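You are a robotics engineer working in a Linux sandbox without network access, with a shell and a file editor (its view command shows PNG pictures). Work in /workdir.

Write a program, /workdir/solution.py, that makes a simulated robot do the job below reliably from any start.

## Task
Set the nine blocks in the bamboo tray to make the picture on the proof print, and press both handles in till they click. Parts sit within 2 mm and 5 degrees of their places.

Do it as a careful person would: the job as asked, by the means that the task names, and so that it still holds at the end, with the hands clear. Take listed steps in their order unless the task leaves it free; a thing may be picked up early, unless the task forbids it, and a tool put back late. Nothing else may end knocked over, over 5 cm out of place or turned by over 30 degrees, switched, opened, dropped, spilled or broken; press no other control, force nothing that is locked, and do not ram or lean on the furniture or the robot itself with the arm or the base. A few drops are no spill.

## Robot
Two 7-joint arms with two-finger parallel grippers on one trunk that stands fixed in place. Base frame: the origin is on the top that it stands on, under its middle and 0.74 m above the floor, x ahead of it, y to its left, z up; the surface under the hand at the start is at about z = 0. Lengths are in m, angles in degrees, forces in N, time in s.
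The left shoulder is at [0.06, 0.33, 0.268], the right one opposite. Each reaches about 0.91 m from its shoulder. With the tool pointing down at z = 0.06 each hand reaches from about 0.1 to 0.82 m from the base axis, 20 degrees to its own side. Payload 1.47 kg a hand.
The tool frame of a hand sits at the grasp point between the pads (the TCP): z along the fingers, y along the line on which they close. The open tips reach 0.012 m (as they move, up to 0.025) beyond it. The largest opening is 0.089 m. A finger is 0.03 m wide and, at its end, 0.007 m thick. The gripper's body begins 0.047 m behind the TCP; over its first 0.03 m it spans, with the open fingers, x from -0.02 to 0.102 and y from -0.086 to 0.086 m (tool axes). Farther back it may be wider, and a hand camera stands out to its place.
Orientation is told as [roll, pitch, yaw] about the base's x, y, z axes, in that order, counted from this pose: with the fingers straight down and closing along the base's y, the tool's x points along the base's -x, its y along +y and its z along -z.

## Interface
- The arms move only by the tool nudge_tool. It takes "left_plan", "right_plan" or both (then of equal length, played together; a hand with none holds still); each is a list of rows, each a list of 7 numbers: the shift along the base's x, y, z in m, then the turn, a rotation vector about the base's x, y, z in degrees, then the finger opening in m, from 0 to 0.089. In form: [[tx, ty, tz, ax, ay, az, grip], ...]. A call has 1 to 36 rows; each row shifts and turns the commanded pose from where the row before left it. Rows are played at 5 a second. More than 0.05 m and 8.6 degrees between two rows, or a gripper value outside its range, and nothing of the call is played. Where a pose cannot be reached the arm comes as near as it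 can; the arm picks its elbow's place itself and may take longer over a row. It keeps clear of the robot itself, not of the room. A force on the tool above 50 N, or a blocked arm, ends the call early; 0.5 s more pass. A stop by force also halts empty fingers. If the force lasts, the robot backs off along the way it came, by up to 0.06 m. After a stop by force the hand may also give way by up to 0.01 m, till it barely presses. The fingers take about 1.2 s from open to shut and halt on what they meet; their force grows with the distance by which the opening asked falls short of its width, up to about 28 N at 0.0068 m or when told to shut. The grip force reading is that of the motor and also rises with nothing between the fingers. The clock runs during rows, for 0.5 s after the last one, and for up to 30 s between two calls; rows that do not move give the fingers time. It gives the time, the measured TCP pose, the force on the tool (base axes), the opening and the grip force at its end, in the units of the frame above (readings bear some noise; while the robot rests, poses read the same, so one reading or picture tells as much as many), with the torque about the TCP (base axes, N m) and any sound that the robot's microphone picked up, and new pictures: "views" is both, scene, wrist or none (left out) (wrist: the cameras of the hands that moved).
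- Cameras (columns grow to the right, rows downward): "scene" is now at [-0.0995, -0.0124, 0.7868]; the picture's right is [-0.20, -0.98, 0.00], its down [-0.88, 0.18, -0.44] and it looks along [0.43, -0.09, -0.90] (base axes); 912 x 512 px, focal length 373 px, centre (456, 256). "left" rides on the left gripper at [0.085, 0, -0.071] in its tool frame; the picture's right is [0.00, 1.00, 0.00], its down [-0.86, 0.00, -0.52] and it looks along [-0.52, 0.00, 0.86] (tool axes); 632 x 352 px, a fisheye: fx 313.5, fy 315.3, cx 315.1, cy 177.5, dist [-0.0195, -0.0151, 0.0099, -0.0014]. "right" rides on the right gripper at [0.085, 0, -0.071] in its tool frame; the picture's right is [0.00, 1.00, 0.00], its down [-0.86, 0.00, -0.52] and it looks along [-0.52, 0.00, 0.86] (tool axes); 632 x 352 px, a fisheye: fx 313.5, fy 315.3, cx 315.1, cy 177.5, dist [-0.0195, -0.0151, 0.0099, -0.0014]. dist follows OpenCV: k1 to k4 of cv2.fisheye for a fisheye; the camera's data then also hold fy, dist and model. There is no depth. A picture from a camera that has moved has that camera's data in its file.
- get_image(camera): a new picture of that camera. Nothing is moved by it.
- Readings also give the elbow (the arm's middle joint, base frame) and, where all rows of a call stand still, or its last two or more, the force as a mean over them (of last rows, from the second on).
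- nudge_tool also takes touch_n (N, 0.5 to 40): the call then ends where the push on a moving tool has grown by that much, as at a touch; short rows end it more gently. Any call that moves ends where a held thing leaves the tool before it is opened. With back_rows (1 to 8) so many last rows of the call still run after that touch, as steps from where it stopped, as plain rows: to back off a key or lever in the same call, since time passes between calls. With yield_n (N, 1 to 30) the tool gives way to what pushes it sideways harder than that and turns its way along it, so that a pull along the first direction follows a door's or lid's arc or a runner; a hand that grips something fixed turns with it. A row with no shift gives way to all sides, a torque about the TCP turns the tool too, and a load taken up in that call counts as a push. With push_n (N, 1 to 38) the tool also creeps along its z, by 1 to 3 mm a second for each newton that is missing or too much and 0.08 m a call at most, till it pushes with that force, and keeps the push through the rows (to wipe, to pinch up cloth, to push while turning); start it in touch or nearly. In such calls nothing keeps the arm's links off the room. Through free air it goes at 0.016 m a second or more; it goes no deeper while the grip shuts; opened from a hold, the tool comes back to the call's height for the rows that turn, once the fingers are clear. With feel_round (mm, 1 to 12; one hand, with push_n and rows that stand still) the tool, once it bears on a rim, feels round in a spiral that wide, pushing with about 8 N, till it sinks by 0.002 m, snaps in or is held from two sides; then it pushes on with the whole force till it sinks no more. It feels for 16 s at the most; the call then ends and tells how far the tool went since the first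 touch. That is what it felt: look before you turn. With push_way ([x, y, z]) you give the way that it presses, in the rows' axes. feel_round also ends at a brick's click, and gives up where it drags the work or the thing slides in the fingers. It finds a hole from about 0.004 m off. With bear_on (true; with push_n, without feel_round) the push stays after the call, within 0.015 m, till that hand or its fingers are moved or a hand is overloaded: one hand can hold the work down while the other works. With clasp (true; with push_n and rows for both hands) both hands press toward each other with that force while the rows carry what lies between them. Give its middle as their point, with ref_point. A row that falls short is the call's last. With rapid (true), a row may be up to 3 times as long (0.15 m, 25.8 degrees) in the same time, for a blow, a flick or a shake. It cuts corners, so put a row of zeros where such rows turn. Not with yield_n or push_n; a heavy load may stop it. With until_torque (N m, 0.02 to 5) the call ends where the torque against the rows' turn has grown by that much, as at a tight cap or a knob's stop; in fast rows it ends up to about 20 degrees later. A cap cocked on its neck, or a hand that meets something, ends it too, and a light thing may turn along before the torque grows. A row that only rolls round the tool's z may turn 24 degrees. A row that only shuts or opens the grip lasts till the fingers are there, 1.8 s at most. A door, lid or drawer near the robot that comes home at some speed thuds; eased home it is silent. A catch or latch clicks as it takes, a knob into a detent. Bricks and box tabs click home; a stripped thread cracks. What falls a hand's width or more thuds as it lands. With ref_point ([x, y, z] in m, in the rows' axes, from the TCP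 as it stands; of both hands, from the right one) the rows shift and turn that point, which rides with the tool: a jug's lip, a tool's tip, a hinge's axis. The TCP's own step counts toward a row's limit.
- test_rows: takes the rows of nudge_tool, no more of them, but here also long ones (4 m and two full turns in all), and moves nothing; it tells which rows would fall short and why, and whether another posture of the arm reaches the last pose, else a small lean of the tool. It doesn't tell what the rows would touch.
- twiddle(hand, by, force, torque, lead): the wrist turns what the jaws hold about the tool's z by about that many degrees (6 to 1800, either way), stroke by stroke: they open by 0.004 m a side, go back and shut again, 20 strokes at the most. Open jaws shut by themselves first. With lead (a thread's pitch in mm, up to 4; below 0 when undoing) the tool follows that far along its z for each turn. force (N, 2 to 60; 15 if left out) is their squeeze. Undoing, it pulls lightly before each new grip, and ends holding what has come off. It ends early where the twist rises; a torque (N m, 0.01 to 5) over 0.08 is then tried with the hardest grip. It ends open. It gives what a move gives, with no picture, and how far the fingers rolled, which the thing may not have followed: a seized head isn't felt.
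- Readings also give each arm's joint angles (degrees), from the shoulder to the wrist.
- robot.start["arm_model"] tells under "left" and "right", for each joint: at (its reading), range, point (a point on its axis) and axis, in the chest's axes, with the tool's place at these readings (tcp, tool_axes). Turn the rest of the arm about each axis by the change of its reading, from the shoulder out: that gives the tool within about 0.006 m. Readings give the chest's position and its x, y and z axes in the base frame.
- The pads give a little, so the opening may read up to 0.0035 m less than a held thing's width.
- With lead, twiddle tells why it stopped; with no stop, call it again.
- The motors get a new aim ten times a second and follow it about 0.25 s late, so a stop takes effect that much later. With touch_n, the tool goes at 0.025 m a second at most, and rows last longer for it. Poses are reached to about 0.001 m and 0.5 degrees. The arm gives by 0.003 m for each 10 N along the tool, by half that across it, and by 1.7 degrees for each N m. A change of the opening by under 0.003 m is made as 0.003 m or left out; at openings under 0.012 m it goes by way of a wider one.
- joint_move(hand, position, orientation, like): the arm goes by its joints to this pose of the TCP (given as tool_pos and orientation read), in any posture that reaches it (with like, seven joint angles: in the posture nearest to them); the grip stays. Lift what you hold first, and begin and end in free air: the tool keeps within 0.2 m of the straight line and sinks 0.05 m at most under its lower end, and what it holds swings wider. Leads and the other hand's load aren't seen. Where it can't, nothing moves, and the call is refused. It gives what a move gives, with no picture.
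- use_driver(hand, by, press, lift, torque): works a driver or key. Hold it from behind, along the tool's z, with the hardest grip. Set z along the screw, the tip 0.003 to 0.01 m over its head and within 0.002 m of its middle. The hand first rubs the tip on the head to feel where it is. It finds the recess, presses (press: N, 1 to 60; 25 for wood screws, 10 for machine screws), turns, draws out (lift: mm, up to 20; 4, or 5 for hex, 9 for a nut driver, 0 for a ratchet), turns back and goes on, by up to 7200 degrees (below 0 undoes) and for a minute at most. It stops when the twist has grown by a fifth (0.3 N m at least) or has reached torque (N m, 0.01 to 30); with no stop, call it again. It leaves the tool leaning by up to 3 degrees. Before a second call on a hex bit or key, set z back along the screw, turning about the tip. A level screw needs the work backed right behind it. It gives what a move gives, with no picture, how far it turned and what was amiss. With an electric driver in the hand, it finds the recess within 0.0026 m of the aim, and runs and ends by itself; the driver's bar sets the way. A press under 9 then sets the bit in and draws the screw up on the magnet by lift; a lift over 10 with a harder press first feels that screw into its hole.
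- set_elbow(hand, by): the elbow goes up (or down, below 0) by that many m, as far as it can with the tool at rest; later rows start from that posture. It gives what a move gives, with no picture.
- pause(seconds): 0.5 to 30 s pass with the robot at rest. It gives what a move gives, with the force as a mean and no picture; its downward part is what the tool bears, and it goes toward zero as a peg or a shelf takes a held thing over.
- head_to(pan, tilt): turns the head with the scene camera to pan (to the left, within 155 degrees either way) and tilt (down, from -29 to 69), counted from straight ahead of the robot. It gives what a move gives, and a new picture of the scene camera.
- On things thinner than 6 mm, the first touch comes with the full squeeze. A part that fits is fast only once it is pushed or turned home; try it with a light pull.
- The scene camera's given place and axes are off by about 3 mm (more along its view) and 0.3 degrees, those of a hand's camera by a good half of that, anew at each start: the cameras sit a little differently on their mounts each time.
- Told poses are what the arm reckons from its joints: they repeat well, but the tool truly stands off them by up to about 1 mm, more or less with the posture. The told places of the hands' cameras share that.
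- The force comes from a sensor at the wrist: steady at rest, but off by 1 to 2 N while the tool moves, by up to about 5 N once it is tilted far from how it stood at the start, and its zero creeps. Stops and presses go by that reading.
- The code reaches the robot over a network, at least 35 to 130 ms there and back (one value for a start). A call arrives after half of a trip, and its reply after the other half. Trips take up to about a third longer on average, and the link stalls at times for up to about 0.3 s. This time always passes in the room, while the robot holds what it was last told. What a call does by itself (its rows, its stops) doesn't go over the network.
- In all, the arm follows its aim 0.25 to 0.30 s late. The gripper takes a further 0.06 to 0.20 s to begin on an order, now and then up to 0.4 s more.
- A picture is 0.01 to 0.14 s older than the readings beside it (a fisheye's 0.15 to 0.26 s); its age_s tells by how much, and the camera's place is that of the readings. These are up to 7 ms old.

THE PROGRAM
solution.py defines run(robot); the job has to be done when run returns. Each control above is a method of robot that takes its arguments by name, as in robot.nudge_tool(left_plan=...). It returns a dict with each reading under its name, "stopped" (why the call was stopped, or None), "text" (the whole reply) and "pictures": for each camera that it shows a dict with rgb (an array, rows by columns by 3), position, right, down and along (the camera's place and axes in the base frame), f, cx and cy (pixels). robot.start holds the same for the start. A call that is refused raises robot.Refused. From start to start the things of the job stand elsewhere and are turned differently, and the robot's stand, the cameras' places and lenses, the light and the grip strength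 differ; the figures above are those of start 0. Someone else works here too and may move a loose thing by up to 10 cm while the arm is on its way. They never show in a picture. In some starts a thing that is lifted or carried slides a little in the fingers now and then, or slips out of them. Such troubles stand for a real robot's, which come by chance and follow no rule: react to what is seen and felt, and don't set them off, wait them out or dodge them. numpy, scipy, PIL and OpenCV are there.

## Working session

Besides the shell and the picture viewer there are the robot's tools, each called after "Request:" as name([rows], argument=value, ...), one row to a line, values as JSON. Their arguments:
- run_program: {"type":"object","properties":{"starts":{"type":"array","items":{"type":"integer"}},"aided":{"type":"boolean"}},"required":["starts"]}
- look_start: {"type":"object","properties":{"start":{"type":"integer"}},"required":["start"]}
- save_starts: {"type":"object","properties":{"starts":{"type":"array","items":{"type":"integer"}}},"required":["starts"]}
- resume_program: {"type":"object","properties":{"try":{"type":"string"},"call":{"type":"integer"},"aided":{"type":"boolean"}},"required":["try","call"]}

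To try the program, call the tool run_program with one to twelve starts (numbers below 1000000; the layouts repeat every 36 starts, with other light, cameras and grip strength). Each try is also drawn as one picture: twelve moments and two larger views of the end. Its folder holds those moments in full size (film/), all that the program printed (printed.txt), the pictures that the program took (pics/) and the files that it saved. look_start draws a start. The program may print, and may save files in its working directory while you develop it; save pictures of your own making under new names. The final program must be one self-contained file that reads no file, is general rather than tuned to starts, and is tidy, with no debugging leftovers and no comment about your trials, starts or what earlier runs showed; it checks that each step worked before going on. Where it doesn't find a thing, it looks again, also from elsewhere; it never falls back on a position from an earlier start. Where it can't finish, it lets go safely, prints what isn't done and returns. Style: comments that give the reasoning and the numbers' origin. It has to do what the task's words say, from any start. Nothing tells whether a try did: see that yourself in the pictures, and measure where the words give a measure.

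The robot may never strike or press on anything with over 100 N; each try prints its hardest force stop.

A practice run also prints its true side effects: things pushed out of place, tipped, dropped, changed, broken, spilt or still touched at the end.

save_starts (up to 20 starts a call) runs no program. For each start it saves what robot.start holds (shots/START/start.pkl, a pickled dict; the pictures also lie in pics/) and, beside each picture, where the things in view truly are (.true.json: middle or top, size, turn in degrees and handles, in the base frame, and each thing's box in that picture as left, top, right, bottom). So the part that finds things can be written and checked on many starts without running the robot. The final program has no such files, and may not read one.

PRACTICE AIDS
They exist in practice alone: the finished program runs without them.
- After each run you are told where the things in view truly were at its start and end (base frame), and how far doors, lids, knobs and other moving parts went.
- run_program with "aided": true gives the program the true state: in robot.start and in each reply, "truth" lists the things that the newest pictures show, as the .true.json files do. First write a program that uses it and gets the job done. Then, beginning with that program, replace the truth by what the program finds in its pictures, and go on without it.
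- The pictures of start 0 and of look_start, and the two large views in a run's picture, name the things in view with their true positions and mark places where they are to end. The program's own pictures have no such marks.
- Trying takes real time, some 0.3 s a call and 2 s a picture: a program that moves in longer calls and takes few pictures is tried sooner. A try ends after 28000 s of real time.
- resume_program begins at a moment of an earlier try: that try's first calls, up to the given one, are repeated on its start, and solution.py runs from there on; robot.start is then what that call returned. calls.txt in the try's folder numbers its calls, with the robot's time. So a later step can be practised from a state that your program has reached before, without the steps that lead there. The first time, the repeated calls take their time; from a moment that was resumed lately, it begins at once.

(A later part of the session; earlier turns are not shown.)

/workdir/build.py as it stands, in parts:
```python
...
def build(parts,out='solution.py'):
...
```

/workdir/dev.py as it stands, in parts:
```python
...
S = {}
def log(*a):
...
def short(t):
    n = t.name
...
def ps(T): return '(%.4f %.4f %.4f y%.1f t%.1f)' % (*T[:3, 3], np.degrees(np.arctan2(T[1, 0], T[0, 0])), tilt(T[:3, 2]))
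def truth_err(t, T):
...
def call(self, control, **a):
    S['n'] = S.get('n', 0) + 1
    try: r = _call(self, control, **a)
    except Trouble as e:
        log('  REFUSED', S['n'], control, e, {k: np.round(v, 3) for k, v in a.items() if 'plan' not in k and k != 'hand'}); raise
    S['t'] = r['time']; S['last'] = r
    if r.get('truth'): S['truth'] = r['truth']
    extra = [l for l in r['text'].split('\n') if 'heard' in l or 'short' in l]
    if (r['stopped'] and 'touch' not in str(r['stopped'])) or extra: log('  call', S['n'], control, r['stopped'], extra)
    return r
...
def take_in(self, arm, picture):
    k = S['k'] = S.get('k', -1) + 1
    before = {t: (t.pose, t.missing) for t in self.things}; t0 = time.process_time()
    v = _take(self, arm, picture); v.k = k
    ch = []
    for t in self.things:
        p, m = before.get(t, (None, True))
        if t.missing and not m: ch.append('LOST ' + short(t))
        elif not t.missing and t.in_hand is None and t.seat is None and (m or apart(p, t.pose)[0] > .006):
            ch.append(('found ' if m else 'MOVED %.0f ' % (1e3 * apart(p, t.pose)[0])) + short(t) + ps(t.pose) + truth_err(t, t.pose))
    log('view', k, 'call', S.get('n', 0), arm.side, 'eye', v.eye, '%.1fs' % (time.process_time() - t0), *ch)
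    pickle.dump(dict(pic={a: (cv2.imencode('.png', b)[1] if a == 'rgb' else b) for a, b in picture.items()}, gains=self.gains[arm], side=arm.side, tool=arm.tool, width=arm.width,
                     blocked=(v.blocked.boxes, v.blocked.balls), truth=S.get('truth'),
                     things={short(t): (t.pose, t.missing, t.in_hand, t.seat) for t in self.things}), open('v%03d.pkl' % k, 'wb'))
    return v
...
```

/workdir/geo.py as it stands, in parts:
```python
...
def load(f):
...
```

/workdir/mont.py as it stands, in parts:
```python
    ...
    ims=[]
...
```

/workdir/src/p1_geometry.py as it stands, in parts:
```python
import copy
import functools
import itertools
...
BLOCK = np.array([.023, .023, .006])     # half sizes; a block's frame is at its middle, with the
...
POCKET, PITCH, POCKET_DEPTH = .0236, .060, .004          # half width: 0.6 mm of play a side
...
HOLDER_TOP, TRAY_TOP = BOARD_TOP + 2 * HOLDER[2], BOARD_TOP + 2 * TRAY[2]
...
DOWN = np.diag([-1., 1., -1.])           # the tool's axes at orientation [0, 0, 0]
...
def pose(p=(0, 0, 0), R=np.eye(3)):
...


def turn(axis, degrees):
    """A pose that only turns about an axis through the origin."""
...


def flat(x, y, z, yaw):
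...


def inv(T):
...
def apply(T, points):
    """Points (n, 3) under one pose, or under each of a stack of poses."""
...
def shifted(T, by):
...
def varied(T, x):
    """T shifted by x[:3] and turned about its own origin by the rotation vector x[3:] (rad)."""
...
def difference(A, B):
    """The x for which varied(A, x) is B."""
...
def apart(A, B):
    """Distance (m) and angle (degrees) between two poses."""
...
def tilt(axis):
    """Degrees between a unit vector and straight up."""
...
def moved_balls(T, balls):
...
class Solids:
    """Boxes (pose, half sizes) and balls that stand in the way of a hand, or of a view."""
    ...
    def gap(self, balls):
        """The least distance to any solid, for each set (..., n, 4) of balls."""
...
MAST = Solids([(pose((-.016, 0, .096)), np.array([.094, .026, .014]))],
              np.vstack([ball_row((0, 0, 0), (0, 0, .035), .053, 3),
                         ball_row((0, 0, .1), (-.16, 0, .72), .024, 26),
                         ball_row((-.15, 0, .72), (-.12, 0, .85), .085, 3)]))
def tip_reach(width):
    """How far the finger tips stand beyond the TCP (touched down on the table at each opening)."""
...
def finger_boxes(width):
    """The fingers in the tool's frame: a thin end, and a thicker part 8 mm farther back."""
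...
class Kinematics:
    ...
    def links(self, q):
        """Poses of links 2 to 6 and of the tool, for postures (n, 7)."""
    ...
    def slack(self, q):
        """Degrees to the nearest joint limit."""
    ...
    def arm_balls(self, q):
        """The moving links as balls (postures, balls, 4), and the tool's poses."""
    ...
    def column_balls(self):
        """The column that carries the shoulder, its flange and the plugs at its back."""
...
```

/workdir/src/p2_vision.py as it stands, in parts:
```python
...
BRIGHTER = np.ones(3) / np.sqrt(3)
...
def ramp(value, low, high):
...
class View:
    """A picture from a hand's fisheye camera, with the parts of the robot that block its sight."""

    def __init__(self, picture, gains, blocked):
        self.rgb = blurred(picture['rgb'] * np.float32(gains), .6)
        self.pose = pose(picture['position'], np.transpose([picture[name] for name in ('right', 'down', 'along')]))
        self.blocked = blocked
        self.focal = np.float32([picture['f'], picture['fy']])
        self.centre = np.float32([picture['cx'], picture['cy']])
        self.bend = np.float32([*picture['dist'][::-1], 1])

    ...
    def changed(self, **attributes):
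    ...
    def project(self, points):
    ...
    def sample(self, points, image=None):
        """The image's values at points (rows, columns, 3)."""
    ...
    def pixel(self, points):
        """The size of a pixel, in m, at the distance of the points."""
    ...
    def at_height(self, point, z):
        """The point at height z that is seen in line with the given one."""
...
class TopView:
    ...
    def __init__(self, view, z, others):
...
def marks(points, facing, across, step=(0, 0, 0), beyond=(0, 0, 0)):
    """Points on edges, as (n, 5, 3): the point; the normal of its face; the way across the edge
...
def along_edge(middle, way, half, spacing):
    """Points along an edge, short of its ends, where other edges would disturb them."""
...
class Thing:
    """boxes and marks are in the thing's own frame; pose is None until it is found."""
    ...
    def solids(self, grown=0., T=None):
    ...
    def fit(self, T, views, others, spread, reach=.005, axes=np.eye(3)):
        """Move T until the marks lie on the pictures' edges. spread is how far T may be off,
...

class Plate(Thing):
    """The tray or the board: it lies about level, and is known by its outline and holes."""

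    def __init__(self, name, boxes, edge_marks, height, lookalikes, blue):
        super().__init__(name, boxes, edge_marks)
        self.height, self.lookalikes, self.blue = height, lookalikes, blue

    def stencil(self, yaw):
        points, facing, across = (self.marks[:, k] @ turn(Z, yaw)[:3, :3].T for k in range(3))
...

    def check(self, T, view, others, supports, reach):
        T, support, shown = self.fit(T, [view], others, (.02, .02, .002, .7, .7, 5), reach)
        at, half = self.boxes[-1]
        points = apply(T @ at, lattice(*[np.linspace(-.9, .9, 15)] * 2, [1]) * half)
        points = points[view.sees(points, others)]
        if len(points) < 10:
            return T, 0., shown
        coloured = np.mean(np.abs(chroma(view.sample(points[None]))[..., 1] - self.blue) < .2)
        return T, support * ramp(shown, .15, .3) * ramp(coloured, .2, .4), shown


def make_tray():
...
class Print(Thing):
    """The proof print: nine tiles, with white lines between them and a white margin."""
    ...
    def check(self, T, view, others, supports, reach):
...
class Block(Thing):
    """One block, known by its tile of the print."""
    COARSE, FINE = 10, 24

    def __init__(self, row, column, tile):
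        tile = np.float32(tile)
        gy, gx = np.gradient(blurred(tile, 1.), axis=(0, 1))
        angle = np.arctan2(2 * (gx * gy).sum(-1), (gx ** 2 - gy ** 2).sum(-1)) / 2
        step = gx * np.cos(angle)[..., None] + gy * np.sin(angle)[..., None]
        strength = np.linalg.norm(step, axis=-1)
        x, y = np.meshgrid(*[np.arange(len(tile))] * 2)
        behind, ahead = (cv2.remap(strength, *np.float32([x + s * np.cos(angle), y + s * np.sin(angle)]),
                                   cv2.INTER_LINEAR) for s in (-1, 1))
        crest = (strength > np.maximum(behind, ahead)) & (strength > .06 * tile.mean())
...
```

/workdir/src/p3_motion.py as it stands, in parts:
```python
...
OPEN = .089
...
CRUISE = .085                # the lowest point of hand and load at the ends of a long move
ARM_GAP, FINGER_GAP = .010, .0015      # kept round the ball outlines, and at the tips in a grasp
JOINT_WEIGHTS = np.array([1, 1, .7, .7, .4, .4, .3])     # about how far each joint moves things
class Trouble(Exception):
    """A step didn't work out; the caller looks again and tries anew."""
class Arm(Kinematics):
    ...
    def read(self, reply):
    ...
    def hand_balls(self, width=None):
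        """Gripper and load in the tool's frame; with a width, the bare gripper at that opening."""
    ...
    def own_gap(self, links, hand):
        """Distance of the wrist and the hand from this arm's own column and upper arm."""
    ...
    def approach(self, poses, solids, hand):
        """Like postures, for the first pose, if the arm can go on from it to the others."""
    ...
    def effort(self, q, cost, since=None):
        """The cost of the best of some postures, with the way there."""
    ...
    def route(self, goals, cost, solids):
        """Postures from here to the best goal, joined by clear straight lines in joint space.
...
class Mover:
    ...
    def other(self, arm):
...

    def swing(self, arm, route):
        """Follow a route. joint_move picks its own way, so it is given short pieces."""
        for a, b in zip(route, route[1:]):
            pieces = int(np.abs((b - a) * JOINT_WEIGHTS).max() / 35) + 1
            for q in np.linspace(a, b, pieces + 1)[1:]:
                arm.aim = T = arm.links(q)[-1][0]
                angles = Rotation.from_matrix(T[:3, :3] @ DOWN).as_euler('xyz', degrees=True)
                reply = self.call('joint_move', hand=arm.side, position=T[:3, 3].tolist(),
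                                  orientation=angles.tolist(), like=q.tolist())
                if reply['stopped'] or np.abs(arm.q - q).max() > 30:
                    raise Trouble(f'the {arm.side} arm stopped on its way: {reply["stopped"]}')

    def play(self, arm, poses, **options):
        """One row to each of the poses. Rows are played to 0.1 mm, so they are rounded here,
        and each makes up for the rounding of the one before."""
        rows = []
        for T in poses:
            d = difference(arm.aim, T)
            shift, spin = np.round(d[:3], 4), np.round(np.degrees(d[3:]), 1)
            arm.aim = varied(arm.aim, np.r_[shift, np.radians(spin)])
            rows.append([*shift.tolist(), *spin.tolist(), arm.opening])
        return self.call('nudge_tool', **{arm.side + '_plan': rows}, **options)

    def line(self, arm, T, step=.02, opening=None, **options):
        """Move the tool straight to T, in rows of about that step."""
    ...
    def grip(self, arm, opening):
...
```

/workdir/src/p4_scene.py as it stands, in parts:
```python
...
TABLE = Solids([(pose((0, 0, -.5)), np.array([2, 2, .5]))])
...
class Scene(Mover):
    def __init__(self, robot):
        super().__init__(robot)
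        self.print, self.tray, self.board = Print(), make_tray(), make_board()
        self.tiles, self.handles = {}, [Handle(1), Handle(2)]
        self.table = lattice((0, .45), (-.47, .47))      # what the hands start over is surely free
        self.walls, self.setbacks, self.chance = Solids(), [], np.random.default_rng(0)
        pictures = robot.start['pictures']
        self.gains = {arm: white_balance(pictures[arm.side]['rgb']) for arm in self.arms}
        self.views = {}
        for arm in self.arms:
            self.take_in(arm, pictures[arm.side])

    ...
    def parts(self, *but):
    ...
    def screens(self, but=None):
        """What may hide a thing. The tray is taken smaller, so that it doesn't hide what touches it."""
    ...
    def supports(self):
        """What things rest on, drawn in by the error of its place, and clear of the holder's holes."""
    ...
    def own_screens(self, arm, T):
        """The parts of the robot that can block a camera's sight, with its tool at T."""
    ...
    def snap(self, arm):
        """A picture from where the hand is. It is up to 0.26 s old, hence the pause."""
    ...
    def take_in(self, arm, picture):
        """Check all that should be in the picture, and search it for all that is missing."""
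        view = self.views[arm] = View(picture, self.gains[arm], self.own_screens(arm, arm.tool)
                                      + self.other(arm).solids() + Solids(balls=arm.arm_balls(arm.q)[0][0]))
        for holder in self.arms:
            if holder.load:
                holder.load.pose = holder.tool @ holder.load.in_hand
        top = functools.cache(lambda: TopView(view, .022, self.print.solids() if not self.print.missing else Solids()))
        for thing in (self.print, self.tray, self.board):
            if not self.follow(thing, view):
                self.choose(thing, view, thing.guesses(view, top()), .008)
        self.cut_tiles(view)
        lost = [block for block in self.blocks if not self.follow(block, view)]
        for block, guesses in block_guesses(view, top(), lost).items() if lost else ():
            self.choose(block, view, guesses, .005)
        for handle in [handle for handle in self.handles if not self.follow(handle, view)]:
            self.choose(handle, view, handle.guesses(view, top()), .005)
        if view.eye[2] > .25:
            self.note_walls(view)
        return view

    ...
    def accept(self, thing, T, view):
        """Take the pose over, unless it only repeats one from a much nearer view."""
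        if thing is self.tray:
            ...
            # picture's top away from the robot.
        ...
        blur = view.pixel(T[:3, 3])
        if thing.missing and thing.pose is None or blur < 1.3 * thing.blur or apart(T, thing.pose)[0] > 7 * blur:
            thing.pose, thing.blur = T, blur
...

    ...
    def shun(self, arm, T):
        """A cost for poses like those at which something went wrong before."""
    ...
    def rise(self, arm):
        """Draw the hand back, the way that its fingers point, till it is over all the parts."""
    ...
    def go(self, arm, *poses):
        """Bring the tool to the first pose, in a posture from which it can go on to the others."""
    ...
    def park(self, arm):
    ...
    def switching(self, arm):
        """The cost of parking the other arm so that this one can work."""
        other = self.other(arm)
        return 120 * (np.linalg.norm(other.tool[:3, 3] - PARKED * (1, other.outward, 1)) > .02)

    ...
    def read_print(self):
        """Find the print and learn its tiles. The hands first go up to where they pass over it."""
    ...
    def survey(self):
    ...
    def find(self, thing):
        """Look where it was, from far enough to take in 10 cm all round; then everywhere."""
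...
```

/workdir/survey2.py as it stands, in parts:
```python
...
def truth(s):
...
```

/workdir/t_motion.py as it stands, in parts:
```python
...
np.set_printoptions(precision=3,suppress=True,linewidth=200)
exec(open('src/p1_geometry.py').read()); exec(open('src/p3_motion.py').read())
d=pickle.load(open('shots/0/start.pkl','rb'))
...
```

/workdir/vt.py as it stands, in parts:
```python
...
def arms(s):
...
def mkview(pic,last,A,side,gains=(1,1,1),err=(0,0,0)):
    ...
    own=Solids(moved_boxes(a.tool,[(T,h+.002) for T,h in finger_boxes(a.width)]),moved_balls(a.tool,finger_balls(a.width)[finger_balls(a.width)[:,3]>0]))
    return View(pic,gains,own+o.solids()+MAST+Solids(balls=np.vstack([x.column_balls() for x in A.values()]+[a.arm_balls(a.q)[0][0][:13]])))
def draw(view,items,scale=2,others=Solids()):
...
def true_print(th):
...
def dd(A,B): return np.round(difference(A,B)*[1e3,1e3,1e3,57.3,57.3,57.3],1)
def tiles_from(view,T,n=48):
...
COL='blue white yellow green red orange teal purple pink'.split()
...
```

```bash
cd /workdir && export OMP_NUM_THREADS=1 && cat > t_f1.py <<'E'
from vt import *
# rectify every start picture on the planes of the fingers (nominal mount) and average
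acc={}
ys=np.arange(.035,.075,.0001); zs=np.arange(.02,-.04,-.0001); xs=np.arange(-.025,.025,.0001)
for s in range(36):
    d,A=arms(s)
    for k in A:
        v=View(d['pictures'][k],(1,1,1),Solids()); T=A[k].tool
        m=np.float32(ramp(v.rgb[...,0],40,75))
        for sg in(-1,1):
            P=np.dstack([np.full((len(zs),len(ys)),.015),*np.meshgrid(sg*ys,zs)])
            acc.setdefault('front',[]).append(v.sample(apply(T,P),v.rgb))
            gx,gz=np.meshgrid(xs,zs); P=np.dstack([gx,np.full(gx.shape,sg*.0444),gz])
            acc.setdefault('inner',[]).append(v.sample(apply(T,P),v.rgb))
ims=[]
for k in('front','inner'):
  for a in (np.median(acc[k],0),acc[k][8]):
    im=np.uint8(np.clip(np.sqrt(a/255)*300,0,255))[...,::-1].copy()
    for i in range(0,600,50): cv2.line(im,(0,i),(600,i),(0,255,0) if i==200 else (90,160,90),1); cv2.line(im,(i,0),(i,600),(90,160,90),1)
    ims.append(im)
cv2.imwrite('tmp/a.jpg',np.hstack(ims))
E
python3 t_f1.py
```

```text
(no output)
```

View /workdir/tmp/a.jpg

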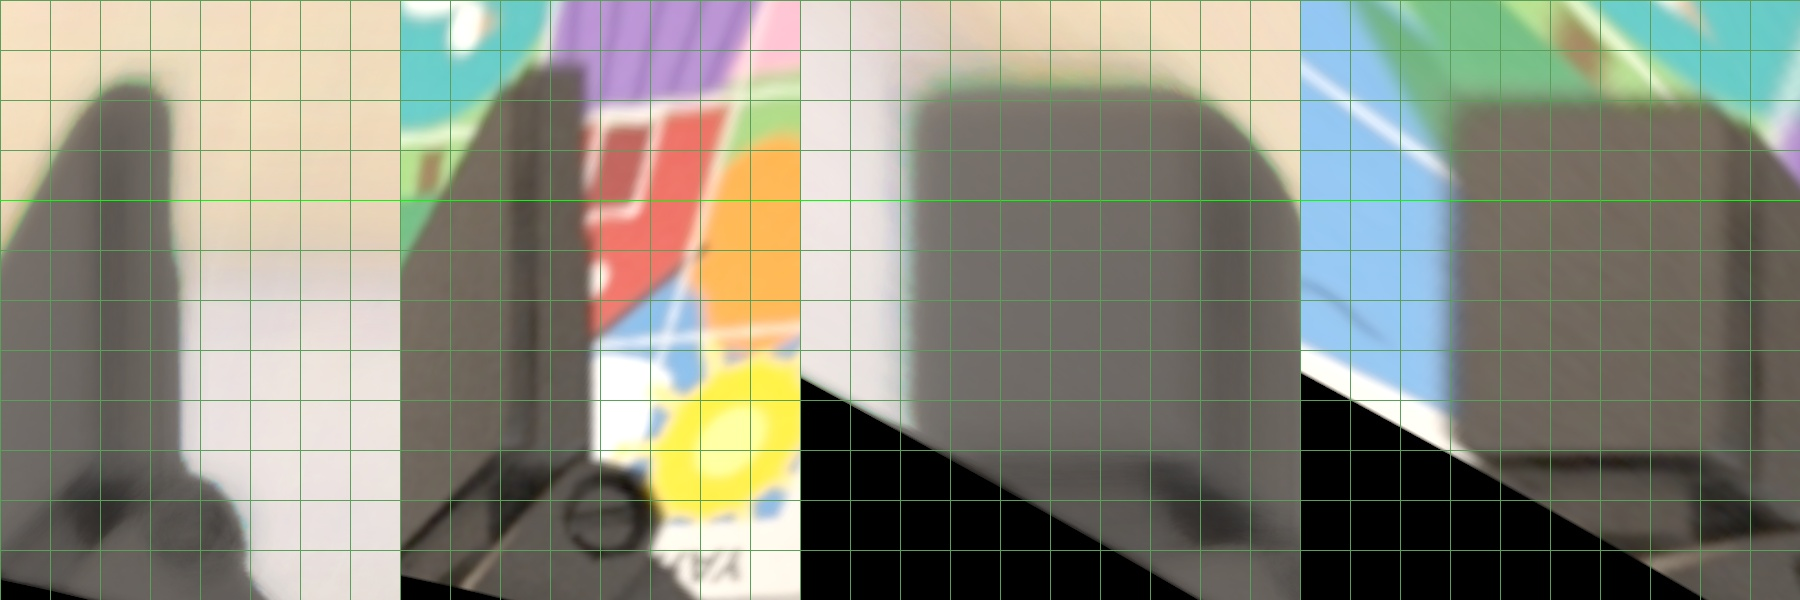

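```bash
cd /workdir && export OMP_NUM_THREADS=1 && python3 - <<'E'
p='src/p2_vision.py'; s=open(p).read()
s=s.replace('''class Plate(Thing):''','''def mount_error(view, tool):
    """How far a camera sits off its told place, in its own axes. The open fingers show it:
    they are at a known place, and their outline is black on anything else."""
    edges = [((-.0137, .0444, -.006), Z, .016, -Y, -X), ((0, .0444, .0114), X, .012, -Y, Z),
             ((.015, .0522, .003), Z, .007, X, Y), ((.015, .0530, -.017), Z, .009, X, Y)]
    one = np.vstack([marks(along_edge(np.array(middle), way, half, .001), facing, across, BRIGHTER)
                     for middle, way, half, facing, across in edges])
    mirror = np.array([[1, -1, 1]] * 3 + [[1, 1, 1]] * 2)
    fingers = Thing('fingers', finger_boxes(.089), np.vstack([one, one * mirror]))
    outline = view.changed(rgb=np.minimum(view.rgb.max(-1, keepdims=True), 110).repeat(3, -1), blocked=Solids())
    T, support, _ = fingers.fit(tool, [outline], Solids(), (.003, .003, .003, .01, .01, .01), .006)
    return (tool - T)[:3, 3] @ view.pose[:3, :3] * (support > .6)


class Plate(Thing):''')
open(p,'w').write(s)
E
cat > t_f2.py <<'E'
from vt import *
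E=[];M={}
for s in range(36):
    d,A=arms(s)
    for k in A:
        v=View(d['pictures'][k],(1,1,1),Solids()); e=mount_error(v,A[k].tool)*1e3; E.append(e); M[s,k]=e
E=np.array(E); print(E.mean(0),E.std(0),(np.abs(E).sum(1)==0).sum(),np.abs(E).max(0))
tray=make_tray(); D=[]
for run in sorted(glob.glob('runs/009_*')):
    s=int(run.split('start')[1]); d,A=arms(s); th,H=truth(s); t=th['bamboo tray']; G=flat(*t['centre'][:2],TRAY_TOP,t['yaw'])
    if t['tilt']: continue
    for side in('left','right'):
        es=[];ts=[]
        for f in sorted(glob.glob(run+'/v*.pkl')):
            x=pickle.load(open(f,'rb'))
            if x['side']!=side: continue
            v=mkview(x['pic'],x['last'],A,side)
            if A[side].width>.088: es.append(mount_error(v,A[side].tool)*1e3)
            T,q,sh=tray.fit(G,[v],Solids(),(.01,.01,.01,.1,.1,3),.006)
            if sh>.7 and q>.7 and v.pixel(G[:3,3])<.0012: ts.append((G-T)[:3,3]@v.pose[:3,:3]*1e3)
        if ts: print(s,side,M[s,side].round(1),'spread',np.std(es,0).round(2),'tray',np.mean(ts,0).round(1),len(ts)); D.append(np.mean(ts,0)-M[s,side])
print(np.mean(D,0),np.std(D,0))
E
python3 t_f2.py
```

```text
[ 0.202 -0.271 -0.05 ] [1.116 1.137 2.166] 0 [3.36  3.384 6.08 ]
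10 right [ 1.4 -0.6  0.5] spread [0.19 0.05 0.16] tray [ 1.8 -0.4 -0.3] 1
13 left [-0.5  1.7  0.3] spread [0.34 0.47 0.26] tray [-0.2  4.4 -0.2] 1
13 right [0.5 1.  0.5] spread [0.27 0.21 0.05] tray [1.6 2.7 0.2] 1
14 right [ 0.  -1.7  2.6] spread [0.1  0.15 0.21] tray [ 1.8 -1.9  0.8] 1
20 right [ 1.  -0.8  4.6] spread [0.14 0.18 0.29] tray [2.1 0.6 4.5] 1
3 right [ 3.4 -1.   3.2] spread [0.24 0.21 0.12] tray [3.1 0.7 2.8] 1
31 right [-0.1 -0.6 -0.7] spread [0.38 0.31 0.12] tray [ 0.1  0.6 -1.3] 1
32 right [ 0.1 -2.4  0.6] spread [0.25 0.19 0.12] tray [ 1.8 -0.8 -0.9] 1
8 right [ 0.7 -1.3  1. ] spread [0.16 0.18 0.23] tray [1.6 0.1 0.1] 2
[ 0.796  1.285 -0.757] [0.653 0.821 0.543]
```

```bash
cd /workdir && export OMP_NUM_THREADS=1 && sed -i "s/self.centre = np.float32(\[picture\['cx'\], picture\['cy'\]\])/self.centre = np.float32([picture['cx'], picture['cy']]) - .5     # OpenCV counts from a pixel's middle/" src/p2_vision.py && cat > t_f3.py <<'E'
from vt import *
E=[];M={}
for s in range(36):
    d,A=arms(s)
    for k in A:
        v=View(d['pictures'][k],(1,1,1),Solids()); e=mount_error(v,A[k].tool); E.append(e); M[s,k]=e
print(np.mean(E,0)*1e3)
R=[]
for run in sorted(glob.glob('runs/009_*')):
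    s=int(run.split('start')[1]); d,A=arms(s); th,H=truth(s); P=Print(); blocks=None
    V=[]
    for f in sorted(glob.glob(run+'/v*.pkl')):
        x=pickle.load(open(f,'rb')); v=mkview(x['pic'],x['last'],A,x['side']); v.pose=v.pose@pose(M[s,x['side']]); V.append((f,v))
    pv=[v for n,v in V if 'print' in n][0]; P.pose,q,sh=P.check(true_print(th),pv,Solids(),None,.005); blocks=tiles_from(pv,P.pose)
    for f,v in V:
      for c,b in zip(COL,blocks):
        t=th[c+' picture block']; G=flat(*t['centre'],t['yaw'])
        if t['tilt']>0 or v.pixel(G[:3,3])>.0012: continue
        T,q,sh=b.fit(G,[v],P.solids(),(.01,.01,.0001,.1,.1,3),.004)
        if q<.7 or sh<.9: continue
        u=v.project(T[:3,3]); R.append([*u,*(u-v.project(G[:3,3])),v.pixel(G[:3,3])*1e3,*(T-G)[:2,3]*1e3])
R=np.array(R)
for lo,hi in((0,.7),(.7,1),(1,1.2)):
    k=(R[:,4]>lo)&(R[:,4]<hi); print(lo,k.sum(),'px',R[k,2:4].mean(0),R[k,2:4].std(0),'mm',R[k,5:].mean(0),R[k,5:].std(0))
for i in(0,1): print(np.polyfit(R[:,i]-(316,176)[i],R[:,2+i],1)*[100,1])
E
python3 t_f3.py
```

```text
[-0.002 -0.441  0.   ]
0 36 px [ 0.535 -1.278] [1.095 0.975] mm [-0.111  0.112] [0.984 0.905]
0.7 47 px [-0.051 -0.798] [0.862 0.879] mm [ 0.052 -0.208] [1.131 1.191]
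1 95 px [ 0.14  -0.675] [0.887 0.705] mm [-0.331 -0.165] [1.251 1.267]
[-0.282  0.165]
[-0.311 -0.893]
```

```bash
cd /workdir && export OMP_NUM_THREADS=1 && sed -i 's/((0, .0444, .0114), X, .012, -Y, Z)/((0, .0444, .0109), X, .012, -Y, Z)/' src/p2_vision.py && python3 - <<'E'
from vt import *
E=[]
for s in range(36):
    d,A=arms(s)
    for k in A: E.append(mount_error(View(d['pictures'][k],(1,1,1),Solids()),A[k].tool))
print(np.mean(E,0)*1e3)
d,A=arms(0); a=A['left']
for q in([0.644,10.909,90.694,117.082,-15.568,63.014,146.],[0.304,6.188,89.314,117.318,-10.305,62.008,142.]):
    L,T=a.arm_balls(np.array(q)); h=moved_balls(T,a.hand_balls()); print(MAST.gap(L),MAST.gap(h),Solids(balls=A['right'].column_balls()).gap(h),a.own_gap(L,h),a.slack(np.array(q)))
print(a.low,a.high)
x=pickle.load(open('runs/010_start0/v012.pkl','rb')); S=Solids(*x['blocked']); print(x['tool'][:3,3], S.balls[-70:-18].round(2)[::4])
E
```

```text
[-0.001 -0.185 -0.424]
[0.129] [0.083] [0.097] [0.25] 29.0
[0.124] [0.083] [0.097] [0.249] 33.0
[-175. -116. -175.   -3. -175.  -95. -175.] [175. 118. 175. 181. 175. 178. 175.]
[ 0.461 -0.328  0.188] [[-0.02 -0.33  0.02  0.03]
 [ 0.07 -0.3   0.27  0.05]
 [-0.11 -0.26  0.5   0.05]
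 [-0.05 -0.3   0.6   0.05]
 [ 0.12 -0.37  0.63  0.04]
 [ 0.27 -0.36  0.6   0.04]
 [ 0.2  -0.34  0.65  0.04]
 [ 0.29 -0.34  0.47  0.03]
 [ 0.26 -0.37  0.53  0.04]
 [ 0.24 -0.33  0.51  0.01]
 [ 0.31 -0.32  0.44  0.01]
 [ 0.23 -0.41  0.45  0.01]
 [ 0.02  0.23  0.34  0.05]]
```

```bash
cd /workdir && python3 - <<'E'
p='src/p2_vision.py'; s=open(p).read()
s=s.replace("((-.0137, .0444, -.006), Z, .016, -Y, -X), ((0, .0444, .0109), X, .012, -Y, Z)","((-.0141, .0444, -.006), Z, .016, -Y, -X), ((0, .0444, .0111), X, .012, -Y, Z)").replace("((.015, .0522, .003), Z, .007, X, Y), ((.015, .0530,","((.0146, .0522, .003), Z, .007, X, Y), ((.0146, .0530,")
s=s.replace('''    def check(self, T, view, others, supports, reach):
        T, support, shown = self.fit(T, [view], others, (.02, .02, .002, .7, .7, 5), reach)
''','''    def check(self, T, view, others, supports, reach):
        T = flat(*T[:2, 3], self.height, np.degrees(np.arctan2(T[1, 0], T[0, 0])))
        T, support, shown = self.fit(T, [view], others, (.02, .02, .0003, .2, .2, 5), reach)
''')
s=s.replace("def __init__(self, picture, gains, blocked):","def __init__(self, picture, gains=(1, 1, 1), offset=(0, 0, 0), blocked=Solids()):")
s=s.replace("""        self.pose = pose(picture['position'], np.transpose([picture[name] for name in ('right', 'down', 'along')]))
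""","""        axes = np.transpose([picture[name] for name in ('right', 'down', 'along')])
        self.pose = pose(picture['position'], axes) @ pose(offset)
""").replace(".repeat(3, -1), blocked=Solids())",".repeat(3, -1))")
open(p,'w').write(s)
p='src/p4_scene.py'; s=open(p).read()
s=s.replace("""        self.views = {}
""","""        self.offsets = {arm: mount_error(View(pictures[arm.side]), arm.tool) for arm in self.arms}
        self.views = {}
""").replace("""View(picture, self.gains[arm], self.own_screens(arm, arm.tool)
                                      + self.other""","""View(picture, self.gains[arm], self.offsets[arm], self.own_screens(arm, arm.tool)
                                      + self.other""")
open(p,'w').write(s)
s=open('vt.py').read().replace("View(pic,gains,own","View(pic,gains,err,own"); open('vt.py','w').write(s)
s=open('dev.py').read().replace("gains=self.gains[arm],","gains=self.gains[arm], offset=self.offsets[arm],").replace("if 'plan' not in k and k != 'hand'}); raise","if 'plan' not in k and k != 'hand'}, 'from', self.left.q, self.right.q); raise"); open('dev.py','w').write(s)
E
cat > solution.py <<'E'
import numpy as np
def run(robot):
    s=robot.start; print(list(s.keys())); print(s['left_tool_pos'],s['left_orientation'],s['left_joint angles'],s['right_joint angles'])
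    p=np.array(s['left_tool_pos']); g=np.array([0.092,-0.142,0.225]); 
    print(robot.test_rows(left_plan=[[*((g-p)/4).tolist(),0,0,(-132.33-s['left_orientation'][2]+180)%360/4-45,.089]]*4)['text'][:900])
    for d in ((0,0,0),(0,0,.03),(.02,0,0),(.04,0,0),(.06,0,0)):
      for like in ([0.644,10.909,90.694,117.082,-15.568,63.014,146.],None):
        try:
            r=robot.joint_move(hand='left',position=(g+d).tolist(),orientation=[2.794,1.252,-132.33],**({'like':like} if like else {})); print('ok',d,like,r['left_joint angles']); return
        except robot.Refused as e: print(d,bool(like),e)
E
```

```text
(no output)
```

Request:
resume_program(try="010_start0", call=40)

```text
start 0: the program ran to its end; ended at 83 s after 4 calls; force stops 0; side effects: none; picture: runs/011_start0/film.png
truly, at the start (base frame, m): bamboo tray middle [0.265, -0.05, 0.019], turned -90.0 degrees; blue picture block middle [-0.01, -0.202, 0.006], turned 151.0 degrees; white picture block middle [0.315, 0.131, 0.017], turned -159.0 degrees; yellow picture block middle [0.222, 0.151, 0.017], turned -48.0 degrees; green picture block middle [0.243, -0.212, 0.017], turned 83.0 degrees; red picture block middle [0.418, 0.148, 0.006], turned -171.0 degrees; orange picture block middle [0.145, 0.125, 0.017], turned 13.0 degrees; teal picture block middle [0.297, -0.472, 0.006], turned 91.0 degrees; purple picture block middle [0.206, 0.303, 0.016], turned -63.0 degrees; pink picture block middle [0.291, 0.259, 0.017], turned -5.0 degrees; tray handle middle [0.198, -0.44, 0.013], turned -57.0 degrees; tray handle middle [0.346, -0.308, 0.018], turned 15.0 degrees; proof print middle [0.556, 0.012, 0.133], turned -90.0 degrees; picture work board middle [0.26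, -0.05, 0.011], turned -90.0 degrees
truly, at the end (base frame, m): bamboo tray middle [0.265, -0.05, 0.019], turned -90.0 degrees; blue picture block middle [-0.01, -0.202, 0.006], turned 151.0 degrees; white picture block middle [0.315, 0.131, 0.017], turned -159.0 degrees; yellow picture block middle [0.222, 0.151, 0.017], turned -48.0 degrees; green picture block middle [0.243, -0.212, 0.017], turned 83.0 degrees; red picture block middle [0.418, 0.148, 0.006], turned -171.0 degrees; orange picture block middle [0.145, 0.125, 0.017], turned 13.0 degrees; teal picture block middle [0.297, -0.472, 0.006], turned 91.0 degrees; purple picture block middle [0.206, 0.303, 0.016], turned -63.0 degrees; pink picture block middle [0.291, 0.259, 0.017], turned -5.0 degrees; tray handle middle [0.198, -0.44, 0.013], turned -57.0 degrees; tray handle middle [0.346, -0.308, 0.018], turned 15.0 degrees; picture work board middle [0.26, -0.05, 0.011], turned -90.0 degrees
['stopped', 'text', 'time', 'left_tool_pos', 'left_orientation', 'left_ft_force', 'left_torque', 'left_grip_width', 'left_gripper_force', 'left_joint angles', 'left_elbow', 'right_tool_pos', 'right_orientation', 'right_ft_force', 'right_torque', 'right_grip_width', 'right_gripper_force', 'right_joint angles', 'right_elbow', 'chest position', 'chest axes', 'head pan, tilt', 'pictures', 'arm_model']
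[0.1734, -0.2263, 0.2272] [11.9, -27.7, -176.1] [25.7, 22.4, 49.2, 102.5, 15.1, 57.8, 71.1] [-18.7, -48.6, 5.1, 126.7, 3.9, 101.9, -149.5]
every row is in reach
(0, 0, 0) True it found no way there; nothing moved
(0, 0, 0) False it found no way there; nothing moved
ok (0, 0, 0.03) [0.644, 10.909, 90.694, 117.082, -15.568, 63.014, 146.0] [-8.5, 9.6, 100.0, 114.0, -13.7, 67.3, 144.6]
```

```bash
cd /workdir && python3 - <<'E'
p='src/p3_motion.py'; s=open(p).read()
a=s.index('    def swing(self'); b=s.index('    def play(self')
s=s[:a]+'''    def swing(self, arm, route):
        """Follow a route. joint_move picks its own way, so it is given short pieces; one that
        it refuses is played as rows along the tool's path."""
        for a, b in zip(route, route[1:]):
            stops = np.linspace(a, b, int(np.abs((b - a) * JOINT_WEIGHTS).max() / 35) + 2)
            for since, q in zip(stops, stops[1:]):
                path = arm.links(np.linspace(since, q, 31)[1:])[-1]
                angles = Rotation.from_matrix(path[-1, :3, :3] @ DOWN).as_euler('xyz', degrees=True)
                try:
                    reply = self.call('joint_move', hand=arm.side, position=path[-1, :3, 3].tolist(),
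                                      orientation=angles.tolist(), like=q.tolist())
                except Trouble:
                    reply = self.play(arm, path)
                if reply['stopped'] or apart(arm.tool, path[-1])[0] > .005:
                    raise Trouble(f'the {arm.side} arm stopped on its way: {reply["stopped"]}')
                arm.aim = path[-1]
                if np.abs(arm.q - q).max() > 30:
                    raise Trouble(f'the {arm.side} arm came out in another posture')

'''+s[b:]
s+='''
    def steer(self, arm, T, step=.02, **options):
        """Like line, but make up for how far the tool stands off its aim, some 0.5 mm. That
        stays the same for as long as the joints keep turning the same way."""
        return self.line(arm, varied(T, difference(arm.tool, arm.aim)), step, **options)
'''
open(p,'w').write(s)
p='src/p4_scene.py'; s=open(p).read()
s=s.replace("if thing.missing and thing.pose is None or blur < 1.3 * thing.blur or","if blur < max(1.3 * thing.blur, .0008) or")
s=s.replace("return 120 * (np","return 80 * (np")
open(p,'w').write(s)
p='src/p1_geometry.py'; s=open(p).read()
s=s.replace("import copy\n","import collections\nimport copy\n")
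open(p,'w').write(s)
E
cat > src/p5_task.py <<'E'
# ------------------------------------------------------------------------------------------
# The job
# ------------------------------------------------------------------------------------------
Grasp = collections.namedtuple('Grasp', 'cost at opening')       # at: the tool in the part's frame
Plan = collections.namedtuple('Plan', 'cost arm grasp')
TRIES = 6                    # for each part


def block_grasps():
    """By two sides, with the tips 5 mm over the block's foot, so that they stay 1 mm over the
    tray when it is seated. Leaning, narrow or off the middle only where need be."""
    return [Grasp(8 * abs(lean) + 5000 * abs(along) + 40 * (opening < .058),
                  turn(Z, yaw) @ pose((along, 0, -.001 + .0105 * np.sin(np.radians(abs(lean)))))
                  @ turn(Y, lean) @ pose(tip_reach(2 * BLOCK[0]) * Z, DOWN), opening)
            for yaw, lean, along, opening in itertools.product(
                range(0, 360, 90), (0, 12, -12, 24, -24), (0, .008, -.008), (.060, .053))]


class Job(Scene):
    # -- planning -------------------------------------------------------------------------
    def over(self, T, hand, back):
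        """The pose from which the hand comes down on T, against the way back."""
        balls = moved_balls(T, hand)
        return shifted(T, back * max(CRUISE - (balls[:, 2] - balls[:, 3]).min(), 0) / back[2])

    def clearance(self, T, hand, back, solids):
        """The least gap round the hand on its last 7 cm to T."""
        poses = np.array([shifted(T, back * way) for way in (0, .005, .01, .02, .035, .05, .07)])
        return solids.gap(moved_balls(poses, hand)).min()

    def access(self, arm, T, hand, back, part, seating=False):
        """The postures from which the arm can come down on T, and what each would cost."""
        room = self.room(arm, True)
        near = self.clearance(T, hand, back, TABLE + self.parts(part, *[self.tray, self.board] * seating))
        wide = self.clearance(T, hand, back, Solids(room.boxes[1:], np.vstack([room.balls, arm.column_balls()])))
        if near < FINGER_GAP or wide < .006:
            return np.zeros((0, 7)), np.zeros(0)
        above = self.over(T, hand, back)
        q, cost = arm.approach([above, T], room, hand)
        return q, (cost + 1e5 * max(.004 - near, 0) + 1e4 * max(.025 - wide, 0)
                   + self.shun(arm, T) + self.shun(arm, above))

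    def seating_cost(self, arm, part, in_hand):
        """For each seat that is free: the cost of setting the part there."""
        hand = np.vstack([arm.hand_balls(part.release), moved_balls(in_hand, part.outline)])
        return [self.access(arm, self.tray.pose @ seat @ inv(in_hand), hand, Z, part, True)[1].min(initial=np.inf)
                for seat in part.seats]

    def plan(self, part):
        """The best arm and grasp. One that can't seat the part comes last: it only serves to
        lay the part down where there is more room."""
        best = Plan(np.inf, None, None)
        for grasp in sorted(block_grasps(), key=lambda grasp: grasp.cost):
            for arm in self.arms:
                cost = grasp.cost + self.switching(arm)
                if cost < best.cost:
                    T = part.pose @ grasp.at
                    cost += arm.effort(*self.access(arm, T, arm.hand_balls(grasp.opening), -T[:3, 2], part))
                if cost < best.cost:
                    cost += min(*self.seating_cost(arm, part, inv(grasp.at)), 1000)
                if cost < best.cost:
                    best = Plan(cost, arm, grasp)
        return best

    # -- taking a part --------------------------------------------------------------------
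    def pick(self, part):
        """Go over the part, and down once two pictures on the way show it where it was planned."""
        for _ in range(5):
            self.find(part)
            _, arm, grasp = self.plan(part)
            if arm is None:
                raise Trouble(f'there is no room to take the {part.name}')
            T = part.pose @ grasp.at
            self.park(self.other(arm))
            self.go(arm, self.over(T, arm.hand_balls(grasp.opening), -T[:3, 2]), T)
            self.grip(arm, grasp.opening)
            if self.sees_at(arm, part, grasp, T):
                T = part.pose @ grasp.at
                self.line(arm, T @ pose(-.03 * Z), .012)
                if self.sees_at(arm, part, grasp, T):
                    return self.close_on(arm, part, grasp)
            self.rise(arm)
        raise Trouble(f'the {part.name} was never where it had been seen')

    def sees_at(self, arm, part, grasp, planned):
        view = self.snap(arm)
        if part.seen_in is not view:
            self.setbacks.append((arm, planned))
            part.missing = True
            return False
        T = part.pose @ grasp.at
        off, turned = apart(T, planned)
        return off < .02 and turned < 15 and len(self.access(arm, T, arm.hand_balls(), -T[:3, 2], part)[0]) > 0

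    def close_on(self, arm, part, grasp):
        T = part.pose @ grasp.at
        self.line(arm, T @ pose(-.022 * Z))
        self.steer(arm, T, .003, touch_n=4)
        if apart(arm.tool, T)[0] > .003:
            self.setbacks.append((arm, T))
            raise Trouble(f'a finger landed on something beside the {part.name}')
        self.grip(arm, max(part.width - .012, 0))
        if abs(arm.width - part.width) > .003:
            self.grip(arm, grasp.opening)
            self.setbacks.append((arm, T))
            raise Trouble(f'the fingers missed the {part.name}')
        arm.load, part.in_hand = part, inv(grasp.at) @ pose((0, 0, 0))
        self.line(arm, shifted(arm.aim, -.015 * arm.aim[:3, 2]), .005)
        self.rise(arm)
        self.holds(arm)
        return arm

    def holds(self, arm):
        """Raise Trouble if the load has gone from the fingers."""
        part = arm.load
        if arm.width < part.width - .005:
            self.let_go(arm, OPEN)
            part.missing = True
            raise Trouble(f'the {part.name} slipped out of the fingers')

    def let_go(self, arm, opening):
        part, arm.load = arm.load, None
        part.pose, part.in_hand, part.blur = arm.tool @ part.in_hand, None, np.inf
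        self.grip(arm, opening)

    # -- seating it -----------------------------------------------------------------------
    def look_at_load(self, arm):
        """One picture of both the load and the tray, so that the camera's errors drop out."""
        part, view = arm.load, self.snap(arm)
        self.holds(arm)
        T, support, _ = part.fit(part.pose, [view], self.screens(part), (.005, .002, .002, .3, 5, .5), .005, arm.tool[:3, :3])
        if support < .5:
            raise Trouble(f'the {part.name} is not seen in the fingers')
        part.pose, part.in_hand = T, inv(arm.tool) @ T
        return view

    def touch_down(self, arm, T, below):
        """Come down on T, in steps that take out the tool's offset, and on till it touches."""
        for height in (.007, .0045, .002):
            self.steer(arm, shifted(T, height * Z), .004, touch_n=6)
        self.steer(arm, shifted(T, -below * Z), .001, touch_n=3)
        self.holds(arm)

    def seat(self, arm):
        part = arm.load
        costs = self.seating_cost(arm, part, part.in_hand)
        if min(costs) == np.inf:
            raise Trouble(f'the {part.name} cannot be seated from this grasp')
        seat = part.seats[np.argmin(costs)]
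        T = self.tray.pose @ seat @ inv(part.in_hand)
        self.go(arm, self.over(T, arm.hand_balls(), Z), T)
        self.look_at_load(arm)
        # It is first set on the rim, on purpose. There its height over the tray is known, and so
        # one picture tells how far it is off.
        on_rim = pose(part.depth * Z) @ seat
        T = self.tray.pose @ on_rim @ inv(part.in_hand) @ pose(.0025 * Y)
        self.line(arm, shifted(T, .012 * Z), .01, touch_n=6)
        self.touch_down(arm, T, .004)
        for _ in range(6):
            rim = arm.tool[2, 3]
            view = self.look_at_load(arm)
            height = apply(inv(self.tray.pose) @ part.pose, part.outline[:, :3])[:, 2].min()
            part.pose = pose(view.at_height(part.pose[:3, 3], part.pose[2, 3] - height), part.pose[:3, :3])
            part.in_hand = inv(arm.tool) @ part.pose
            off = difference(part.pose, self.tray.pose @ on_rim)
            self.report(arm, part, off, height)
            T = varied(part.pose, off * (1, 1, 0, 0, 0, 1)) @ inv(part.in_hand)
            self.line(arm, shifted(arm.aim, .004 * Z))
            self.touch_down(arm, T, part.depth + .003)
            if arm.tool[2, 3] < rim - .6 * part.depth:
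                break
        else:
            raise Trouble(f'the {part.name} does not go in')
        self.let_go(arm, part.release)
        self.line(arm, shifted(arm.aim, .03 * Z), .006)
        self.snap(arm)
        self.rise(arm)
        if self.sits(part, seat):
            part.seat = seat

    def report(self, *a):
        pass

    def sits(self, part, seat):
        off = difference(self.tray.pose @ seat, part.pose)
        return not part.missing and np.linalg.norm(off[:2]) < .0018 and np.degrees(np.linalg.norm(off[3:])) < 3.5

    def set_all(self, parts):
        failures = collections.Counter()
        while todo := [part for part in parts if part.seat is None and failures[part] < TRIES]:
            part = min(todo, key=lambda part: (part.missing, failures[part], self.plan(part).cost))
            try:
                self.seat(self.pick(part))
            except Trouble:
                for arm in self.arms:
                    if arm.load:
                        return
                    self.rise(arm)
            failures[part] += 1
E
python3 - <<'E'
p='/workdir/src/p2_vision.py'; s=open(p).read()
s=s.replace("    COARSE, FINE = 10, 24\n","    COARSE, FINE = 10, 24\n    width, depth = 2 * BLOCK[0], POCKET_DEPTH\n    release = .052           # 3 mm a side, and the 7 mm of a finger, fit the 14 mm between blocks\n")
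open(p,'w').write(s)
E
cat >> dev.py <<'E'
def wrap(name, before=None, after=None):
    f = getattr(Job, name)
    def g(self, *a, **k):
        if before: before(self, *a)
        r = f(self, *a, **k)
        if after: after(self, r, *a)
        return r
    setattr(Job, name, g)
def gs(g): return 'cost %.0f yaw %.0f lean %.0f at %s open %.3f' % (g.cost, np.degrees(np.arctan2(g.at[1, 1], g.at[0, 1])), tilt(-g.at[:3, 2]), g.at[:3, 3], g.opening)
wrap('pick', before=lambda s, p: log('== PICK', short(p)))
wrap('close_on', before=lambda s, a, p, g: log('  close_on', a.side, short(p), ps(p.pose), truth_err(p, p.pose), gs(g)), after=lambda s, r, a, p, g: log('  held width', a.width))
wrap('touch_down', after=lambda s, r, a, T, b: log('  touch z %.4f' % a.tool[2, 3], 'off', dd(T, a.tool), 'F', a.force, S['last']['stopped'] is not None))
def _lb(s, a): S['ih'] = a.load.in_hand
wrap('look_at_load', before=_lb, after=lambda s, r, a: log('  in hand change', dd(S['ih'], a.load.in_hand), truth_err(a.load, a.load.pose), 'tray', ps(s.tray.pose), s.tray.seen_in is r))
wrap('report', before=lambda s, a, p, off, h: log('  OFF', np.round(off * [1e3, 1e3, 1e3, 57.3, 57.3, 57.3], 2), 'height %.1f' % (h * 1e3)))
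wrap('sits', after=lambda s, r, p, seat: log('  SITS', short(p), r, dd(s.tray.pose @ seat, p.pose), truth_err(p, p.pose)))
E
cat > exp7.py <<'E'
def run(robot):
    s=Job(robot)
    s.read_print(); s.survey()
    for t in s.things:
        try: s.find(t)
        except Trouble as e: print(e)
    s.set_all(s.blocks)
    print('time',S['t'],'views',S['k'],'not seated',[short(t) for t in s.blocks if t.seat is None])
E
cat > mk.sh <<'E'
python3 build.py solution.py src/p1_geometry.py src/p2_vision.py src/p3_motion.py src/p4_scene.py src/p5_task.py dev.py $1 && python3 -c "import ast;ast.parse(open('solution.py').read())"
E
cat > t_plan.py <<'E'
from vt import *
for p in('p4_scene','p5_task'): exec(compile(open(f'/workdir/src/{p}.py').read(),p,'exec'))
import multiprocessing as mp
class R:
    Refused=Exception
def world(s):
    d,A=arms(s); r=R(); r.start=d; Job.take_in=lambda *a:None; J=Job(r); th,H=truth(s)
    J.print.pose=true_print(th); t=th['picture work board']; B=flat(*t['centre'][:2],0,t['yaw']); J.board.pose=B@pose((.29,0,HOLDER_TOP))
    t=th['bamboo tray']; J.accept(J.tray,flat(*t['centre'][:2],TRAY_TOP,t['yaw']),View(d['pictures']['left']))
    J.walls=Solids([(B@pose((1.14,0,0)),np.array([.5,2,2])),(B@pose((0,.925,0)),np.array([2,.5,2]))])
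    for t in(J.print,J.board): t.missing=False
    sup=J.supports()
    for i,c in enumerate(COL):
        b=Block(i//3,i%3,np.ones((48,48,3))); t=th[c+' picture block']; T=flat(*t['centre'],t['yaw'])
        if t['tilt']>1:
            c_=[varied(T,np.r_[0,0,0,np.radians(t['tilt'])*np.array([np.cos(a),np.sin(a),0])]) for a in np.radians(range(0,360,5))]
            S0=TABLE+J.board.solids()+J.tray.solids()
            T=max(c_,key=lambda T:S0.gap(moved_balls(T,b.outline)))
        b.pose=T; b.missing=False; b.c=c; J.tiles[i//3,i%3]=b
    for h,t in zip(J.handles,H):
        h.pose=flat(*t['centre'],t['yaw'])@turn(Y,t['tilt']); h.missing=False
    return J
def one(s):
    J=world(s); out=[]; t0=time.time(); todo=list(J.blocks)
    while todo:
        P=[J.plan(b) for b in todo]; k=np.argmin([p.cost for p in P]); b=todo.pop(k); p=P[k]
        if p.cost>400: out.append('%s%s t%.0f cost %.0f %s g%.0f'%(b.c,b.pose[:3,3].round(2),tilt(b.pose[:3,2]),p.cost,p.arm and p.arm.side,p.grasp.cost if p.arm else -1))
        b.pose=J.tray.pose@b.seats[0]
    return s,round(time.time()-t0),out
if __name__=='__main__':
    with mp.Pool(2) as p:
        for r in p.imap(one,range(36)): print(*r,flush=True)
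E
export OMP_NUM_THREADS=1; sh mk.sh exp7.py; time python3 t_plan.py
```

```text
0 36 []
1 40 ['pink[0.1  0.08 0.01] t0 cost 436 right g136']
2 35 ['pink[0.09 0.06 0.01] t0 cost 511 right g232', 'green[ 0.17 -0.28  0.01] t14 cost 541 left g232']
3 42 []
4 41 []
5 42 ['purple[ 0.11 -0.05  0.01] t0 cost 532 right g232']
6 47 []
7 38 ['green[ 0.19 -0.29  0.02] t20 cost 559 left g232']
8 39 ['pink[ 0.09 -0.22  0.01] t0 cost 417 left g136', 'green[ 0.18 -0.4   0.02] t21 cost 539 right g232']
9 44 ['green[ 0.12 -0.23  0.01] t15 cost 539 left g136']
10 32 []
11 36 []
12 37 []
13 37 ['orange[0.11 0.02 0.01] t0 cost 493 right g232', 'white[0.17 0.39 0.01] t19 cost 636 left g232']
14 40 []
15 42 ['green[ 0.16 -0.24  0.02] t0 cost 595 right g232']
16 47 ['teal[ 0.17 -0.24  0.01] t13 cost 433 left g136']
17 39 []
18 31 []
19 38 []
20 26 ['orange[0.12 0.04 0.01] t0 cost 427 right g136']
21 53 ['blue[ 0.13 -0.03  0.01] t0 cost 403 left g0', 'yellow[0.18 0.41 0.01] t13 cost 503 left g136']
22 37 []
23 32 []multiprocessing.pool.RemoteTraceback: 
"""
Traceback (most recent call last):
  File "/workdir/t_plan.py", line 24, in one
    J=world(s); out=[]; t0=time.time(); todo=list(J.blocks)
  File "/workdir/t_plan.py", line 14, in world
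    b=Block(i//3,i%3,np.ones((48,48,3))); t=th[c+' picture block']; T=flat(*t['centre'],t['yaw'])
                                            ~~^^^^^^^^^^^^^^^^^^^^
KeyError: 'blue picture block'
"""

The above exception was the direct cause of the following exception:

Traceback (most recent call last):
  File "/workdir/t_plan.py", line 32, in <module>
    for r in p.imap(one,range(36)): print(*r,flush=True)
             ~~~~~~^^^^^^^^^^^^^^^
KeyError: 'blue picture block'

real	8m3.969s
user	15m49.983s
sys	0m0.563s
```

```bash
cd /workdir && python3 - <<'E'
p='src/p5_task.py'; s=open(p).read()
s=s.replace("""                if cost < best.cost:
                    T = part.pose""","""                if cost + USUAL_EFFORT < best.cost:
                    T = part.pose""")
s=s.replace("TRIES = 6 ","USUAL_EFFORT = 150           # about what any move to a grasp costs\nTRIES = 6 ")
s=s.replace("""            part = min(todo, key=lambda part: (part.missing, failures[part], self.plan(part).cost))
""","""            # From right to left, so that the arms change over once; awkward parts wait for more room.
            todo.sort(key=lambda part: (part.missing, failures[part], 0 if part.missing else part.pose[1, 3]))
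            part = next((part for part in todo if not part.missing and self.plan(part).cost < 450), todo[0])
""")
open(p,'w').write(s)
s=open('t_plan.py').read().replace("    for i,c in enumerate(COL):\n","    for i,c in enumerate(COL):\n        if c+' picture block' not in th: continue\n").replace("range(36)","range(24,36)")
open('t_plan.py','w').write(s)
E
sh mk.sh exp7.py
```

```text
(no output)
```

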